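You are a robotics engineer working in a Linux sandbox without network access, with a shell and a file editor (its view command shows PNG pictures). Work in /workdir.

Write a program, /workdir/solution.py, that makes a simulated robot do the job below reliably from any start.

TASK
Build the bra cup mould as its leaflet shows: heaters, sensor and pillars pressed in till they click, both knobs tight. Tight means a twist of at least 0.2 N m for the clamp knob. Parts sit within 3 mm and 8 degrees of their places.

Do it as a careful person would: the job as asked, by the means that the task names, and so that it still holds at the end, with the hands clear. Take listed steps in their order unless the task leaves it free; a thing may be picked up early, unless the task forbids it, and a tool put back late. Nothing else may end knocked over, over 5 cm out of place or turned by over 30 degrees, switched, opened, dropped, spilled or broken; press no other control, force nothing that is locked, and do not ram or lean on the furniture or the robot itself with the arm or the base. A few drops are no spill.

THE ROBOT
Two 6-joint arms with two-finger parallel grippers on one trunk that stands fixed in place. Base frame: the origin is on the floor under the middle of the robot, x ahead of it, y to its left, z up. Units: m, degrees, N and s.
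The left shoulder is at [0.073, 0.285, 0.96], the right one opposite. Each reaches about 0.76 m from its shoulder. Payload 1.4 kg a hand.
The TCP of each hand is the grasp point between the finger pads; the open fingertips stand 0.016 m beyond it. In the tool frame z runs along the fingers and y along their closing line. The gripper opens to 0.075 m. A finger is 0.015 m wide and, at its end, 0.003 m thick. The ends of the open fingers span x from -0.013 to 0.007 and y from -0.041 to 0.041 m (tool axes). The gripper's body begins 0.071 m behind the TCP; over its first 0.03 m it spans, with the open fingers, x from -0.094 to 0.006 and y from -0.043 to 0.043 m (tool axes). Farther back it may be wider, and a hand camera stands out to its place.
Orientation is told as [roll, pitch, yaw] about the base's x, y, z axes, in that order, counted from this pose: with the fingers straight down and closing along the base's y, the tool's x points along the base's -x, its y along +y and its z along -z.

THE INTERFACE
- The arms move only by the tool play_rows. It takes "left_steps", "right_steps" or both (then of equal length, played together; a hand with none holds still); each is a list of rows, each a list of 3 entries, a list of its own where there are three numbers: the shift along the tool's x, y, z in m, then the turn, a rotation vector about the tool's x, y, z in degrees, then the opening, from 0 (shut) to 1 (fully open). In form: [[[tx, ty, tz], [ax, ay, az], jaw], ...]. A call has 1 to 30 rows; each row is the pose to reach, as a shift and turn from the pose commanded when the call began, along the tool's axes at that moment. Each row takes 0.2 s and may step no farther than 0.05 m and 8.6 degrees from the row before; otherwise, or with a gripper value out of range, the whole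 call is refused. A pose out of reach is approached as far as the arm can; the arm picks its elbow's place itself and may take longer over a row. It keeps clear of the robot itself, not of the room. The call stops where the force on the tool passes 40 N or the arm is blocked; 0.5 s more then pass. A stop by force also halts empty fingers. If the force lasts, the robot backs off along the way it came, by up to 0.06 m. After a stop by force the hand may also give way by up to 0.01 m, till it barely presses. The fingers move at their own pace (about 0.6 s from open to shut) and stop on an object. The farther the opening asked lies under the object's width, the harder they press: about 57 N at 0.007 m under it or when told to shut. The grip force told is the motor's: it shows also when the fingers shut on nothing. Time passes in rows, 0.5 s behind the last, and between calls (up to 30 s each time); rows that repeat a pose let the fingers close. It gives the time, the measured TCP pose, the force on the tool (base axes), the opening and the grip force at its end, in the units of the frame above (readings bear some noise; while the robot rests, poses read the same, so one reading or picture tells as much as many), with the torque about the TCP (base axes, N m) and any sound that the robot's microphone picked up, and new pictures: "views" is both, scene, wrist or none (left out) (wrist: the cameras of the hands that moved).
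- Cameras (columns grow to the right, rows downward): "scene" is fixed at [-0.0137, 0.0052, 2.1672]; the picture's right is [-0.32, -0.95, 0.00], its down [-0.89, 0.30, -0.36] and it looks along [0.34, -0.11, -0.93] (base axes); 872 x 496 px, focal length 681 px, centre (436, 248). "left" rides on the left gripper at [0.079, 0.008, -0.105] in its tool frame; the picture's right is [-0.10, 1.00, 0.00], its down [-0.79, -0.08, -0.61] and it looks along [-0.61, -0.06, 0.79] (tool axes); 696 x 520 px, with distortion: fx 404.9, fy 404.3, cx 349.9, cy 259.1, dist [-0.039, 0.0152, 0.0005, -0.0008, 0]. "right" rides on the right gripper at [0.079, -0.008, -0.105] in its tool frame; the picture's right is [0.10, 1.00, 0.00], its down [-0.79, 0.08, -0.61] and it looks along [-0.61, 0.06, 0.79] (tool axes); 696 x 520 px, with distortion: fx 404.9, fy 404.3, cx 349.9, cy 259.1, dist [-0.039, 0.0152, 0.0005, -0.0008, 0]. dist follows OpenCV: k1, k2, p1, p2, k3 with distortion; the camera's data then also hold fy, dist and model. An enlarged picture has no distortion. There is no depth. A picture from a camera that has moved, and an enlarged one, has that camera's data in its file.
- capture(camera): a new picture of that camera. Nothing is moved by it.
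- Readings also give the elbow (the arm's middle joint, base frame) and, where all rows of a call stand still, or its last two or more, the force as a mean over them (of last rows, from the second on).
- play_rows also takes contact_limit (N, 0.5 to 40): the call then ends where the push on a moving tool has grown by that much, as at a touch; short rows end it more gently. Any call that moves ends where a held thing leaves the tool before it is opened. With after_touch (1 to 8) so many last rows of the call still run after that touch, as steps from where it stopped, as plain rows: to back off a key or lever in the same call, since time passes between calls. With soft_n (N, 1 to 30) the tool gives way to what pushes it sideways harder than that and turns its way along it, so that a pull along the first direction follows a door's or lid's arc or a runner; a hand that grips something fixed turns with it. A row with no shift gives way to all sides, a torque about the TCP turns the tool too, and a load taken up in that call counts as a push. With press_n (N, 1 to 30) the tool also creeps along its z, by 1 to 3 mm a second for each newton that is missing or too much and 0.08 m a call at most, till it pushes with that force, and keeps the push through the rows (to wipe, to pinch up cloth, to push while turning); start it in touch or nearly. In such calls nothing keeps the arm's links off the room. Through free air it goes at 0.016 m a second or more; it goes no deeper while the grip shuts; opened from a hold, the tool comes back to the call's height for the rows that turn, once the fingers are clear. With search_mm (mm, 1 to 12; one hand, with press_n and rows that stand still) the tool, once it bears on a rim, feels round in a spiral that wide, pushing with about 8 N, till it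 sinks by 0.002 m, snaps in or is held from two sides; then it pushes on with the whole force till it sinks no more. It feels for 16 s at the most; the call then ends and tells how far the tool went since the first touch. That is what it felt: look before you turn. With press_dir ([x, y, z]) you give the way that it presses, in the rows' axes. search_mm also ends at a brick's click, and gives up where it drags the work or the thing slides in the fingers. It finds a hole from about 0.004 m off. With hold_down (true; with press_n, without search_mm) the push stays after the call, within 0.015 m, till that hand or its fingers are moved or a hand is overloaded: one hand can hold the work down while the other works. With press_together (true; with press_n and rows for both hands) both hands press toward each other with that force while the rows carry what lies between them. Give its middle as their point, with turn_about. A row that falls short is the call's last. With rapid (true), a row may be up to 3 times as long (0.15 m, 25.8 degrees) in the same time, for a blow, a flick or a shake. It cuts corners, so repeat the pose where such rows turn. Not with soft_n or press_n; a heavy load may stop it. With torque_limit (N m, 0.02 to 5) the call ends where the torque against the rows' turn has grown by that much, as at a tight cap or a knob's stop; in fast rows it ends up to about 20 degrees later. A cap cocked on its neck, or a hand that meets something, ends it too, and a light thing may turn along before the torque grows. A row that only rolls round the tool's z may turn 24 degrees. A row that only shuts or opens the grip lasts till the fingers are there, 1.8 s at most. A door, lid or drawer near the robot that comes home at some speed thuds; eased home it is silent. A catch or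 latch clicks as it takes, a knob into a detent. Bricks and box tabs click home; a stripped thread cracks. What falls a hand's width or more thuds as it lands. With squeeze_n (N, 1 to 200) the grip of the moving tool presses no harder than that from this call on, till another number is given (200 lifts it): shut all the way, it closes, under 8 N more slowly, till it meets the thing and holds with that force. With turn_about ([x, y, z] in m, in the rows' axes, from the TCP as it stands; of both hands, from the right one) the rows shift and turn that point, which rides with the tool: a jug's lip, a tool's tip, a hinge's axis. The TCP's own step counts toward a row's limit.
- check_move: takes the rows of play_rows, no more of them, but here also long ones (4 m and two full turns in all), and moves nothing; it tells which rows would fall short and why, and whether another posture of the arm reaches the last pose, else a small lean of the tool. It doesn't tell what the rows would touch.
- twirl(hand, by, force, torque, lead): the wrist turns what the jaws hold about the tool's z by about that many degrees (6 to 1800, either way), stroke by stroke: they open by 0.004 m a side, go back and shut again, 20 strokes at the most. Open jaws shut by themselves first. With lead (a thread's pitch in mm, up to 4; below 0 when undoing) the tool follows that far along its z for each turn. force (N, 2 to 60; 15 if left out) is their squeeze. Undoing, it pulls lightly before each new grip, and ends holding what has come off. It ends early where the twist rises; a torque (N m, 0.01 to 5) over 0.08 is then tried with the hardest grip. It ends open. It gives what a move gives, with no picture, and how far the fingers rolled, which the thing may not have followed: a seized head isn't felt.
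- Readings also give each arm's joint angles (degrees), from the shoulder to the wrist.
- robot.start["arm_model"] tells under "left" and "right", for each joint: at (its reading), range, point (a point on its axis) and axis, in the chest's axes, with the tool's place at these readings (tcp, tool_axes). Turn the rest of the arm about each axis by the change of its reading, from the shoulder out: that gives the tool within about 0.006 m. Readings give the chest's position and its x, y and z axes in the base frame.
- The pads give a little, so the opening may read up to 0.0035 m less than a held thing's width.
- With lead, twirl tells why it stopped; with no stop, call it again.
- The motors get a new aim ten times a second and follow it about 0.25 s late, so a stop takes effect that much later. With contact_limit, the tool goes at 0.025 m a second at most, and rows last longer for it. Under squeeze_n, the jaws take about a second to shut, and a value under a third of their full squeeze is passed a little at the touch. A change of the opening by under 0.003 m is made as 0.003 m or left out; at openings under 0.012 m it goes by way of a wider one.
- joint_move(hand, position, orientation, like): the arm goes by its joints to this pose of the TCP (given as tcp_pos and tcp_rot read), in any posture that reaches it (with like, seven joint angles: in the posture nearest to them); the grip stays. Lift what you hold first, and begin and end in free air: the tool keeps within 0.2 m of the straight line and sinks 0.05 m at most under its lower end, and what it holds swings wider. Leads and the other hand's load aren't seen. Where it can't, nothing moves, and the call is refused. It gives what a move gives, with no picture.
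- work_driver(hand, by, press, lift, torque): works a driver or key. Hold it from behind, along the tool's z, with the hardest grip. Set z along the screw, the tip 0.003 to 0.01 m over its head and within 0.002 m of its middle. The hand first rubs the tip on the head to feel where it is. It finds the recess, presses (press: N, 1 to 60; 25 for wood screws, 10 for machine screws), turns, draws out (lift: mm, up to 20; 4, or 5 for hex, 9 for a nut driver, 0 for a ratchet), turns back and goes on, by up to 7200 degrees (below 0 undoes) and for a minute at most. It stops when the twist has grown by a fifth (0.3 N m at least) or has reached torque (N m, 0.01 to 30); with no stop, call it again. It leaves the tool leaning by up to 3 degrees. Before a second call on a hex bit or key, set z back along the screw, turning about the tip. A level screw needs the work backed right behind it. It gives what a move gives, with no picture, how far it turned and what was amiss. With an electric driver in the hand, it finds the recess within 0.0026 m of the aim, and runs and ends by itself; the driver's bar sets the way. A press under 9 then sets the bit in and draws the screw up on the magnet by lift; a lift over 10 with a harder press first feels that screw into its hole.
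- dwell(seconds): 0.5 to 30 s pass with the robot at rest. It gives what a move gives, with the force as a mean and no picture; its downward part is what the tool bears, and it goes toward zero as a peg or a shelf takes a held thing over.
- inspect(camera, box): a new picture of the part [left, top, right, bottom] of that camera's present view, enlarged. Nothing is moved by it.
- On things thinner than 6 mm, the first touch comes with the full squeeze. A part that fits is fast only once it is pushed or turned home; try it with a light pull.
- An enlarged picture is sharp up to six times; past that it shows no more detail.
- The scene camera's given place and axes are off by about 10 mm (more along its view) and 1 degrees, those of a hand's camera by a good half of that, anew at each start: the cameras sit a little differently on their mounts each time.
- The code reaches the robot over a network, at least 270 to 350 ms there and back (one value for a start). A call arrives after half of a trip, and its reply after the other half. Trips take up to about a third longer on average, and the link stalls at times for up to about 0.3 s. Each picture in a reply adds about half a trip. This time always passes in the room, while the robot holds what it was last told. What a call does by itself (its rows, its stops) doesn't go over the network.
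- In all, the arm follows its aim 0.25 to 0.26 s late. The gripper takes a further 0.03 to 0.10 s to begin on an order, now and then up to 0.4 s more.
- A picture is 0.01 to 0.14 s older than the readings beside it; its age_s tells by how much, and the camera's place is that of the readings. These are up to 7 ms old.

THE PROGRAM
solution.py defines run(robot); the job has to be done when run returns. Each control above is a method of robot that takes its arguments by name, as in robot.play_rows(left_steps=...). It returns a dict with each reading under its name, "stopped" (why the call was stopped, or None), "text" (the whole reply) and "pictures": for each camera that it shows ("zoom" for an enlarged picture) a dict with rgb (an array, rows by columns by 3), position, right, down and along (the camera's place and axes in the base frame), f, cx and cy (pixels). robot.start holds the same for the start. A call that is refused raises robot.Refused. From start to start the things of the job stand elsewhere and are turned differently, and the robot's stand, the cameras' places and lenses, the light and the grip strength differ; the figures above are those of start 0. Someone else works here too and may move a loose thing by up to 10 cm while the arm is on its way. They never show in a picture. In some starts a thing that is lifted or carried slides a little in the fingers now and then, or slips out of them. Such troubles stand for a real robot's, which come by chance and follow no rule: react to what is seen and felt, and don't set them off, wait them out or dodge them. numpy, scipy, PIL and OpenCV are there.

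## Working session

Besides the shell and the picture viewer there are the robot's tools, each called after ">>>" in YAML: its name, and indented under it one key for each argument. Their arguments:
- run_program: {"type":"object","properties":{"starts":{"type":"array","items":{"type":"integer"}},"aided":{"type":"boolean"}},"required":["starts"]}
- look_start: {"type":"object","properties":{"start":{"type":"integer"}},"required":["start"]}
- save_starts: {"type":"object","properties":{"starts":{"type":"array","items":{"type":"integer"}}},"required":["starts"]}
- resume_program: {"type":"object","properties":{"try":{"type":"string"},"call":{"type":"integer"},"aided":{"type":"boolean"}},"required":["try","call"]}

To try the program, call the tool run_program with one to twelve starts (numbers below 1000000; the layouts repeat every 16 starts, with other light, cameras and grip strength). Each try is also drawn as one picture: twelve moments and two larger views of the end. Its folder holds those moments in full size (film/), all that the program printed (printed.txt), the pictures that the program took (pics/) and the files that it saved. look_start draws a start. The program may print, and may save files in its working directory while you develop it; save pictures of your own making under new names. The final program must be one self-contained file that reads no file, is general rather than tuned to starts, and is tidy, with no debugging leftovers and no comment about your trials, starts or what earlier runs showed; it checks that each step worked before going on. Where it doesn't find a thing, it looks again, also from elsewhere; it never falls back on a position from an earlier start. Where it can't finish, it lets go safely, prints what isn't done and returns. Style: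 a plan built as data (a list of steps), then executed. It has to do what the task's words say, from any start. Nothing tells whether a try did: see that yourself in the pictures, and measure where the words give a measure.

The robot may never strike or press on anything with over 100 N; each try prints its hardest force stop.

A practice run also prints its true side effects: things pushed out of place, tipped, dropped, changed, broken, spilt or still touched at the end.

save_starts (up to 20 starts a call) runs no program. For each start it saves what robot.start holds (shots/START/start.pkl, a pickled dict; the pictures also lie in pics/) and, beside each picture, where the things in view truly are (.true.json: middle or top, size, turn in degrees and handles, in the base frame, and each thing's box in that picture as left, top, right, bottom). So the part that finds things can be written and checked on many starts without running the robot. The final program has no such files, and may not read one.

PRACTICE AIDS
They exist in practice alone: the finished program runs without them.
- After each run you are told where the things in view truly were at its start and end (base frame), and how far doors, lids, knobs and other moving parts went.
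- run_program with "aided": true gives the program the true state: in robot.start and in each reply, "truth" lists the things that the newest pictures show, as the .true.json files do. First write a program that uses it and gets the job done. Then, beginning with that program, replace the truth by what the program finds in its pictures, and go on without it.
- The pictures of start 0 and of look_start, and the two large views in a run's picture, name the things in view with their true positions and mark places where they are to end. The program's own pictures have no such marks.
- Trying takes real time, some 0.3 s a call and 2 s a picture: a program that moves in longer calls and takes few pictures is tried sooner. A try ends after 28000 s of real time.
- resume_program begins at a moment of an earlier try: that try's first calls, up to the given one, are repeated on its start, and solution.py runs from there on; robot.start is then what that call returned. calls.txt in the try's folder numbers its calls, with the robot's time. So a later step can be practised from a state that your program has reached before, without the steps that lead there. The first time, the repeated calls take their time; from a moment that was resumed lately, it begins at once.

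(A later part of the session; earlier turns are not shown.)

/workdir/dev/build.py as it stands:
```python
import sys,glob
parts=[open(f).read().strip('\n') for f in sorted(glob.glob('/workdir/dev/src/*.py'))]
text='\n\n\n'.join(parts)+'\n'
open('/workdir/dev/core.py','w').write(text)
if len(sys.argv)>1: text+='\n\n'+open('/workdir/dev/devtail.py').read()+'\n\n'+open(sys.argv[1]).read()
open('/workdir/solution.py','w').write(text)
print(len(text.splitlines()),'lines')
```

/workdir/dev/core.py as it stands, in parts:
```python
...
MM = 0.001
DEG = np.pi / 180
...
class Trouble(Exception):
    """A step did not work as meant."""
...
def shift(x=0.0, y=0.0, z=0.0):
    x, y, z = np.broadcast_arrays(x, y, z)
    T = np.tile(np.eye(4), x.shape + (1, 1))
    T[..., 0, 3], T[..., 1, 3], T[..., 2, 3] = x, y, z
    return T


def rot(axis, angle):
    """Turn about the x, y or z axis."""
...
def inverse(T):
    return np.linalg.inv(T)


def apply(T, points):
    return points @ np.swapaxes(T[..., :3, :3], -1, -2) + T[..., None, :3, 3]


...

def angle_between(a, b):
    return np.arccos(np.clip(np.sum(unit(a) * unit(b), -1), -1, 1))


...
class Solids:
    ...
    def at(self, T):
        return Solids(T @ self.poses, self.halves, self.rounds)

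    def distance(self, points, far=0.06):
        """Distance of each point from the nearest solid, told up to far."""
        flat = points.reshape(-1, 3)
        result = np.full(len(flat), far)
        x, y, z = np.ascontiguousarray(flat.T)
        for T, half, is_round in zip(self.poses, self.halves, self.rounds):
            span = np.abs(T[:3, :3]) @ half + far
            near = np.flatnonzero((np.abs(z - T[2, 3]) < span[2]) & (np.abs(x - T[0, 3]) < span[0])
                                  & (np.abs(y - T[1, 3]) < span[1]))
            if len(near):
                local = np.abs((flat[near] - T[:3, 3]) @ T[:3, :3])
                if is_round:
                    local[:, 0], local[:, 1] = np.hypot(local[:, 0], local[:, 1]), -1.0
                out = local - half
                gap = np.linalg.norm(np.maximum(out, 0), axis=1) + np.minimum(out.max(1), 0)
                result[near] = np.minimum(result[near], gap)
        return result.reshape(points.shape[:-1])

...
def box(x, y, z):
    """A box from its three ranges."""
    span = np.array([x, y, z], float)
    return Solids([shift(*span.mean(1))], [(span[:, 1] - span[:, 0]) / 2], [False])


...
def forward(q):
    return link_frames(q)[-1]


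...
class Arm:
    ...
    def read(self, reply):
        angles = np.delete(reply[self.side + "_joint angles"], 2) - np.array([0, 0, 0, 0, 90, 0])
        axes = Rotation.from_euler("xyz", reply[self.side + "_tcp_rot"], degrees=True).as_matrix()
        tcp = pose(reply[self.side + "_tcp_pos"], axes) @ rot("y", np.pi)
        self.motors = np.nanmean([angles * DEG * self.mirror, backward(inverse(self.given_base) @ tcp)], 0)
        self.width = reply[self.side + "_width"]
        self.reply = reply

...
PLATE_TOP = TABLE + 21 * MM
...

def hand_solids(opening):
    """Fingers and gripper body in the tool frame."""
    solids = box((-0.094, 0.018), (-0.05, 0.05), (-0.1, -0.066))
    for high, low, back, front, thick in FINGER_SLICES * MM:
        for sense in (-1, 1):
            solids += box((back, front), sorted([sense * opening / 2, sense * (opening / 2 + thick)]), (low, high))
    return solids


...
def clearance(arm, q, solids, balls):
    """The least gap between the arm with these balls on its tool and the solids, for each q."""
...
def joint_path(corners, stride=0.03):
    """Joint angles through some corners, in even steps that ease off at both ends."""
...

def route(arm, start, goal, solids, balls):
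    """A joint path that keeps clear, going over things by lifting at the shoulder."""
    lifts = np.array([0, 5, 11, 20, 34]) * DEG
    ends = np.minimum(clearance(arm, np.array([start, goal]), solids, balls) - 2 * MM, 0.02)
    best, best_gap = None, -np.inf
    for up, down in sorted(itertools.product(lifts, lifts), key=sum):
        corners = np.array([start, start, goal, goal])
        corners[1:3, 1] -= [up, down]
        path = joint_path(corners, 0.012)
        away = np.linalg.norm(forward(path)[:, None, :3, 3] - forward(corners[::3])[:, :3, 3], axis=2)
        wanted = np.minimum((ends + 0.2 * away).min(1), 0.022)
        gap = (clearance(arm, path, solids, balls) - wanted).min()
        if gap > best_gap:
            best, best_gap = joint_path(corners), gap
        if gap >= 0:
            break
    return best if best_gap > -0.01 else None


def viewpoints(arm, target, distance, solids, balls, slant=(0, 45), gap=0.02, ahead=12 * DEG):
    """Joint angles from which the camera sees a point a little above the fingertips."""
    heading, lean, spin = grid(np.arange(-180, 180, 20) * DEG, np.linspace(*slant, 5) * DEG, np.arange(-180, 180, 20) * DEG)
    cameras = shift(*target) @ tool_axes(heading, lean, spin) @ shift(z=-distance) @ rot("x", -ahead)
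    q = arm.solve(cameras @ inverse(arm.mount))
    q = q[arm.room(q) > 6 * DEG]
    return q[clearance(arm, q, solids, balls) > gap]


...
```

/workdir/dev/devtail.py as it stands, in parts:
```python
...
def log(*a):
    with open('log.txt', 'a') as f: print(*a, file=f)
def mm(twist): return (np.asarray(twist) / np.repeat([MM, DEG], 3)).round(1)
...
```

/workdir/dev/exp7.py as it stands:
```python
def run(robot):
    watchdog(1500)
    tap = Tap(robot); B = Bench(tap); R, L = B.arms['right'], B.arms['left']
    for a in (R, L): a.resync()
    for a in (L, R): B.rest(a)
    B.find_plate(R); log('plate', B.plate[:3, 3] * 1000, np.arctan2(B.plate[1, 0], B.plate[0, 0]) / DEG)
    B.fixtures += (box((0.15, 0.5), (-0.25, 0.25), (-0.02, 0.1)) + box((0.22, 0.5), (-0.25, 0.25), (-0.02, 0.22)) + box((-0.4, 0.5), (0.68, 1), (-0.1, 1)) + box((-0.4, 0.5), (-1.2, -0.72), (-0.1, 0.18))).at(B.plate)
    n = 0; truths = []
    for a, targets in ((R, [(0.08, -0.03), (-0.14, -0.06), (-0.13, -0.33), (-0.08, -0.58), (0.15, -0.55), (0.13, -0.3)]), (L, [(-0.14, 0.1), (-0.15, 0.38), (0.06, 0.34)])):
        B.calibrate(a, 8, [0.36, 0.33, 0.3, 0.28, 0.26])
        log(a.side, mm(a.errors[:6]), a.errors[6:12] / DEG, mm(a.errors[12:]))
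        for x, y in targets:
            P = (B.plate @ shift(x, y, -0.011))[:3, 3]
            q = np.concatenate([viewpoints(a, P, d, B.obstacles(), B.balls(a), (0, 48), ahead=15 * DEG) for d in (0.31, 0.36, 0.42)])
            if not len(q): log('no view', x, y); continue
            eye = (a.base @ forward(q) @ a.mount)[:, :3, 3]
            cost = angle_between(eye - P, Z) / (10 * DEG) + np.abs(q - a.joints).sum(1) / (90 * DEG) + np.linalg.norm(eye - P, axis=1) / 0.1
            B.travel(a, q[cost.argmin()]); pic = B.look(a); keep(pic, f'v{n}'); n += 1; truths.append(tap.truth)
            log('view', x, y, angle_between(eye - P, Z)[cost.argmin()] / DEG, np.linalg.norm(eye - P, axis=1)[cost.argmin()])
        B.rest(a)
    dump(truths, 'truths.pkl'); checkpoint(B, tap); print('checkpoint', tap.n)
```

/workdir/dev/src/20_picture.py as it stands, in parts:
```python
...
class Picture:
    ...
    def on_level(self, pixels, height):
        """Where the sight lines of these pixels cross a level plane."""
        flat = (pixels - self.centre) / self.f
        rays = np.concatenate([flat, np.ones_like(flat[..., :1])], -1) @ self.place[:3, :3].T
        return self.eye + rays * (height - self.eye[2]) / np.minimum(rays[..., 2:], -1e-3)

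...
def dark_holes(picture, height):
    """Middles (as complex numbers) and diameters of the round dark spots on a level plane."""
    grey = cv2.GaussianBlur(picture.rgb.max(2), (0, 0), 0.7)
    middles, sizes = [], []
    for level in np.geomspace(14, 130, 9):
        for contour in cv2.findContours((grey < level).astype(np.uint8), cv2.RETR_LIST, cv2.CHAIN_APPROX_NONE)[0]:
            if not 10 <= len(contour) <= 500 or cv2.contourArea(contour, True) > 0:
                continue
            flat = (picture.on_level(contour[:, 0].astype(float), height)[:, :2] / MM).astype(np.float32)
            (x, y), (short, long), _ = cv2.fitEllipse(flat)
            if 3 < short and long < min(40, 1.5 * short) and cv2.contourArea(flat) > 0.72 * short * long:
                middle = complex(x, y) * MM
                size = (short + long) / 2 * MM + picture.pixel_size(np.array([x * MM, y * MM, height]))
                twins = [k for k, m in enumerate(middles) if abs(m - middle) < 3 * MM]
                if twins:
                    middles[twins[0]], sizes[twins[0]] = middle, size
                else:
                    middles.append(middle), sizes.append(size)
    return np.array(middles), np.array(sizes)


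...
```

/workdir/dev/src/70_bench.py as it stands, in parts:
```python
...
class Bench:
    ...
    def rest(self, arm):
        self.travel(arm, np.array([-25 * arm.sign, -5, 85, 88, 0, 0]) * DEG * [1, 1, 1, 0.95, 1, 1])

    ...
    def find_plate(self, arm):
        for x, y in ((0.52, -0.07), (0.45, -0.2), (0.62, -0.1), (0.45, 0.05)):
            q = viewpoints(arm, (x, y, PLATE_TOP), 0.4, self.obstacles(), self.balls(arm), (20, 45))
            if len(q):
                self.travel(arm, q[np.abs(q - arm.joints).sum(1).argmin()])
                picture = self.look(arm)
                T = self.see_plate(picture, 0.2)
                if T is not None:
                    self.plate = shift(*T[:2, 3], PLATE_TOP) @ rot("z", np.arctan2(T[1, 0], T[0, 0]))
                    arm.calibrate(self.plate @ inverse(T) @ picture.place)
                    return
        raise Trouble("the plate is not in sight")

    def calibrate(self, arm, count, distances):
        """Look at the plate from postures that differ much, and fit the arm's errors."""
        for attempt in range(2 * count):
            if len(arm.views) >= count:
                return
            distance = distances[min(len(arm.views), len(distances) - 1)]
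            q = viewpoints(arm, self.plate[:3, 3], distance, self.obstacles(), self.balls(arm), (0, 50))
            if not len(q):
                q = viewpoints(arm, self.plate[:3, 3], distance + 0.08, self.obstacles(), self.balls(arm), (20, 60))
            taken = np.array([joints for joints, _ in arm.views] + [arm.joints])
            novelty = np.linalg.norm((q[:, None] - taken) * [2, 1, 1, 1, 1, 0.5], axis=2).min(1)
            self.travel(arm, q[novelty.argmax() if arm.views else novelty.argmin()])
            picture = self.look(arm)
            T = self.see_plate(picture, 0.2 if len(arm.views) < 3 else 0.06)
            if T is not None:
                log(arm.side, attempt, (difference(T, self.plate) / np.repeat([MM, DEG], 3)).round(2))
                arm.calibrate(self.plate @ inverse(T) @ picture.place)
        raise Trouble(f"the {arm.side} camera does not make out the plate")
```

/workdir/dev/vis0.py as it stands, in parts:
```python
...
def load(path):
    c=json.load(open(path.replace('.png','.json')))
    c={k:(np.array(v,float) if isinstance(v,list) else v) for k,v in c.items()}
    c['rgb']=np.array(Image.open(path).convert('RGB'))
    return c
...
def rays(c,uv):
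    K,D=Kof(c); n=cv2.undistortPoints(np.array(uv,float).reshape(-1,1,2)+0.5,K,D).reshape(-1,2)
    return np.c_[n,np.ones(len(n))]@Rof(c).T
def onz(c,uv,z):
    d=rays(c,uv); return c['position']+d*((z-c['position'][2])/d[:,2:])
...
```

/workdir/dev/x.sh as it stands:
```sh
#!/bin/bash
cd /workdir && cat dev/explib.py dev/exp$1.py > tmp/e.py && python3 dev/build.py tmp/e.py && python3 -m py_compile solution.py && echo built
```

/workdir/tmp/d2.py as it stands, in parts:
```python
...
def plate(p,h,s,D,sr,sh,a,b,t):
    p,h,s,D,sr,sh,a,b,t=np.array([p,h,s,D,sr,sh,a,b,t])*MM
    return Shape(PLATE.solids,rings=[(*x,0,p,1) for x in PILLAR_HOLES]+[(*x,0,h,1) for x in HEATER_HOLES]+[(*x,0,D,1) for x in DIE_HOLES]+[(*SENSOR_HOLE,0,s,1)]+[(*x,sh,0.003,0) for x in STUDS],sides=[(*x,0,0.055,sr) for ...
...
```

View /workdir/tmp/m.png

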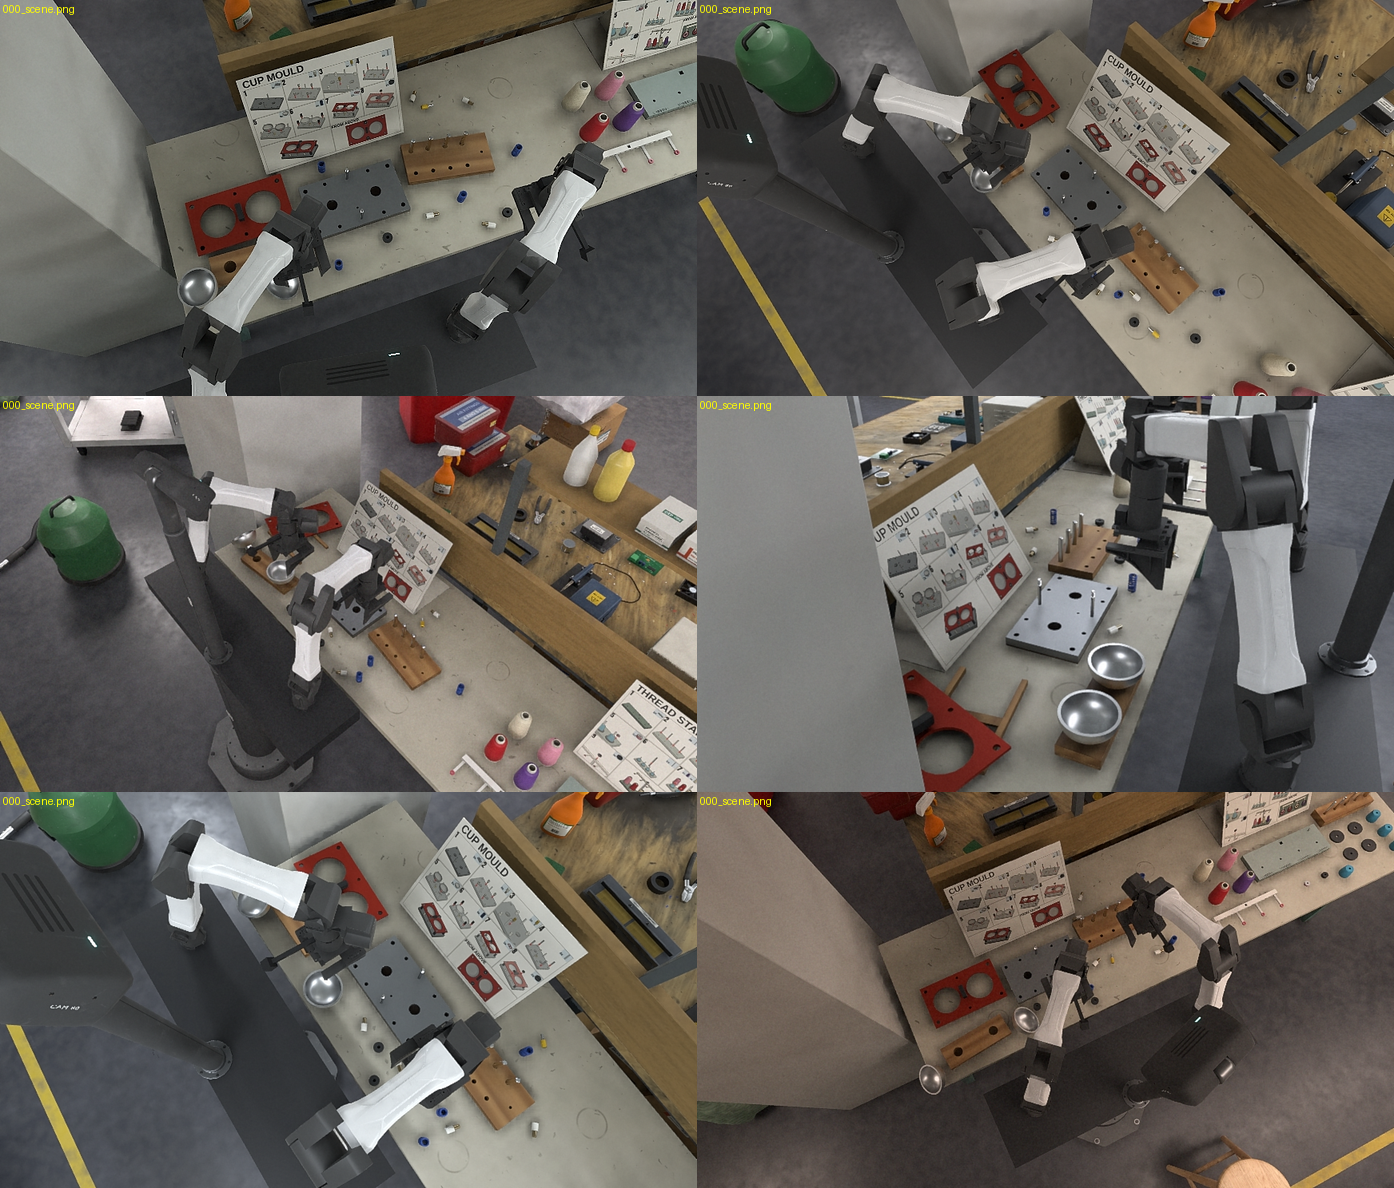

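```bash
cd /workdir && python3 dev/build.py >/dev/null; python3 - <<'EOF'
import sys; sys.path.insert(0,'dev')
from vis0 import *
np.set_printoptions(precision=3,suppress=True)
# corner edge (pixels in montage /0.8), table front-left corner
data={0:(((0,130),(178,278)),(148,148),(0,0)),6:(((215,400),(235,490)),(320,480),(0,396)),8:(((697,930),(905,1038)),(878,945),(697,792)),13:(((240,795),(272,848)),(395,803),(0,792)),5:(((905,0),(950,62)),(1060,32),(697,0))}
A=[];b=[]
for s,(e,c,o) in data.items():
    cam=load(f'shots/{s}/pics/000_scene.png'); e=(np.array(e)-o)/0.8; c=(np.array(c)-o)/0.8
    back=onz(cam,[c],0.74)[0]; r=rays(cam,e); n=np.cross(r[0],r[1]); n/=np.linalg.norm(n)
    print(s,'back-left corner',back,'nz',n[2].round(3))
    A.append(n[:2]); b.append(n@(cam['position']-[back[0],back[1],1.0]))
x=np.linalg.lstsq(np.array(A),np.array(b),rcond=None)[0]; print('corner rel. back-left',x,np.array(A)@x-b)
EOF
grep -h "stopped" runs/017_start[0356]/log.txt | cut -c1-90
```

```text
0 back-left corner [0.838 0.334 0.74 ] nz 0.016
6 back-left corner [0.811 0.579 0.74 ] nz -0.009
8 back-left corner [0.844 0.563 0.74 ] nz -0.027
13 back-left corner [0.774 0.421 0.74 ] nz -0.166
5 back-left corner [0.825 0.321 0.74 ] nz -0.186
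corner rel. back-left [-0.442 -0.025] [ 0.006  0.014 -0.013 -0.007 -0.001]
   #41 t110.0 play_rows l n18 p[0.4101, 0.2934, 1.0361] F[0.5, 0.1, -0.4] w0.0751 g0.0 sto
   #71 t190.3 play_rows l n20 p[0.4304, 0.3128, 0.9634] F[1.4, 0.4, 0.6] w0.075 g0.0 stopp
   #42 t106.8 play_rows l n18 p[0.3975, 0.2963, 1.0454] F[0.5, -0.7, 0.3] w0.075 g0.1 stop
   #67 t178.3 play_rows l n18 p[0.3898, 0.3784, 0.9443] F[0.9, 0.0, 0.6] w0.0751 g0.0 stop
```

```bash
cd /workdir
python3 - <<'EOF'
p='dev/src/50_motion.py'; s=open(p).read()
old=s[s.index("def route("):s.index("def viewpoints(")]
new='''def route(arm, start, goal, solids, balls):
    """A joint path that keeps clear, by lifting at the shoulder or folding the arm on the way."""
    def detours(q):
        lifted = [q - [0, angle * DEG, 0, 0, 0, 0] for angle in (0, 5, 11, 20)]
        return lifted + [q + share * (FOLDED - q) * [0, 1, 1, 1, 1, 0] for share in (0.5, 1.0)]

    ends = np.minimum(clearance(arm, np.array([start, goal]), solids, balls) - 2 * MM, 0.02)
    best, best_gap = None, -np.inf
    for up, down in sorted(itertools.product(range(6), repeat=2), key=sum):
        corners = np.array([start, detours(start)[up], detours(goal)[down], goal])
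        path = joint_path(corners, 0.012)
        away = np.linalg.norm(forward(path)[:, None, :3, 3] - forward(corners[::3])[:, :3, 3], axis=2)
        wanted = np.minimum((ends + 0.2 * away).min(1), 0.022)
        gap = (clearance(arm, path, solids, balls) - wanted).min()
        if gap > best_gap:
            best, best_gap = joint_path(corners), gap
        if gap >= 0:
            break
    return best if best_gap > -0.01 else None


'''
s=s.replace(old,new).replace("def hand_solids(opening):","FOLDED = np.array([0, -22, 98, 82, 0, 0]) * DEG\n\n\ndef hand_solids(opening):").replace("26)])\n\n\nFOLDED","26)])\nFOLDED")
s=s.replace("gap=0.02, ahead","gap=0.025, ahead")
open(p,'w').write(s)
p='dev/src/70_bench.py'; s=open(p).read()
s=s.replace("np.array([-25 * arm.sign, -5, 85, 88, 0, 0]) * DEG * [1, 1, 1, 0.95, 1, 1]","FOLDED")
s=s.replace('''                arm.calibrate(self.plate @ inverse(T) @ picture.place)
        raise Trouble(f"the {arm.side} camera''','''                arm.calibrate(self.plate @ inverse(T) @ picture.place)
                if arm.side == "right":
                    self.centre_on(arm)
        raise Trouble(f"the {arm.side} camera''')
s=s.replace('''    def calibrate(self''','''    def centre_on(self, arm):
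        """Shift and turn the world frame so that this arm's base lies where the robot tells it."""
        change = flat(arm.given_base) @ inverse(flat(arm.base @ rot("z", arm.errors[6])))
        self.plate = change @ self.plate
        arm.views = [(joints, change @ place) for joints, place in arm.views]
        arm.calibrate(arm.views.pop()[1])

    def calibrate(self''')
s=s.replace('''shift(*T[:2, 3], PLATE_TOP) @ rot("z", np.arctan2(T[1, 0], T[0, 0]))''','flat(T, PLATE_TOP)')
open(p,'w').write(s)
p='dev/src/10_geometry.py'; s=open(p).read()
s=s.replace('''def angle_between''','''def flat(T, height=0.0):
    """The pose laid level at a height."""
    return shift(*T[:2, 3], height) @ rot("z", np.arctan2(T[1, 0], T[0, 0]))


def angle_between''')
s=s.replace("flat = points.reshape(-1, 3)","cloud = points.reshape(-1, 3)").replace("len(flat), far","len(cloud), far").replace("(flat.T)","(cloud.T)").replace("flat[near]","cloud[near]")
open(p,'w').write(s)
p='dev/src/20_picture.py'; s=open(p).read()
s=s.replace("flat = (pixels - self.centre)","slopes = (pixels - self.centre)").replace("[flat, np.ones_like(flat[..., :1])]","[slopes, np.ones_like(slopes[..., :1])]")
s=s.replace("flat = (picture.on_level","rim = (picture.on_level").replace("fitEllipse(flat)","fitEllipse(rim)").replace("contourArea(flat)","contourArea(rim)")
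open(p,'w').write(s)
p='dev/exp7.py'; s=open(p).read()
a=s.index("    B.fixtures +="); b=s.index("    n = 0")
s=s[:a]+'''    F0 = B.fixtures
    def around(): B.fixtures = F0 + (box((0.15, 0.5), (-0.25, 0.25), (0.7, 0.86)) + box((0.22, 0.5), (-0.25, 0.25), (0.7, 0.98)) + box((-0.15, 0.5), (0.51, 1), (0, 2)) + box((-0.4, 0.5), (-1.2, -0.72), (0.7, 0.94))).at(shift(*B.plate[:2, 3]))
    around()
'''+s[b:]
s=s.replace("        log(a.side, mm(a.errors[:6])","        around(); log(B.plate[:3, 3] * 1000, np.arctan2(B.plate[1, 0], B.plate[0, 0]) / DEG, a.side, mm(a.errors[:6])")
open(p,'w').write(s)
EOF
dev/x.sh 7; cd dev; python3 -c "
from core import *
T=shift(.06,.3,.96)@forward(FOLDED); print(T.round(3)); print(apply(T,np.array([[-.094,0,-.08],[.1,0,-.11]])))"
```

```text
914 lines
built
[[-0.927  0.     0.375  0.253]
 [ 0.     1.     0.     0.3  ]
 [-0.375  0.    -0.927  1.083]
 [ 0.     0.     0.     1.   ]]
[[0.31068587 0.3        1.19234623]
 [0.11957401 0.3        1.14748807]]
```

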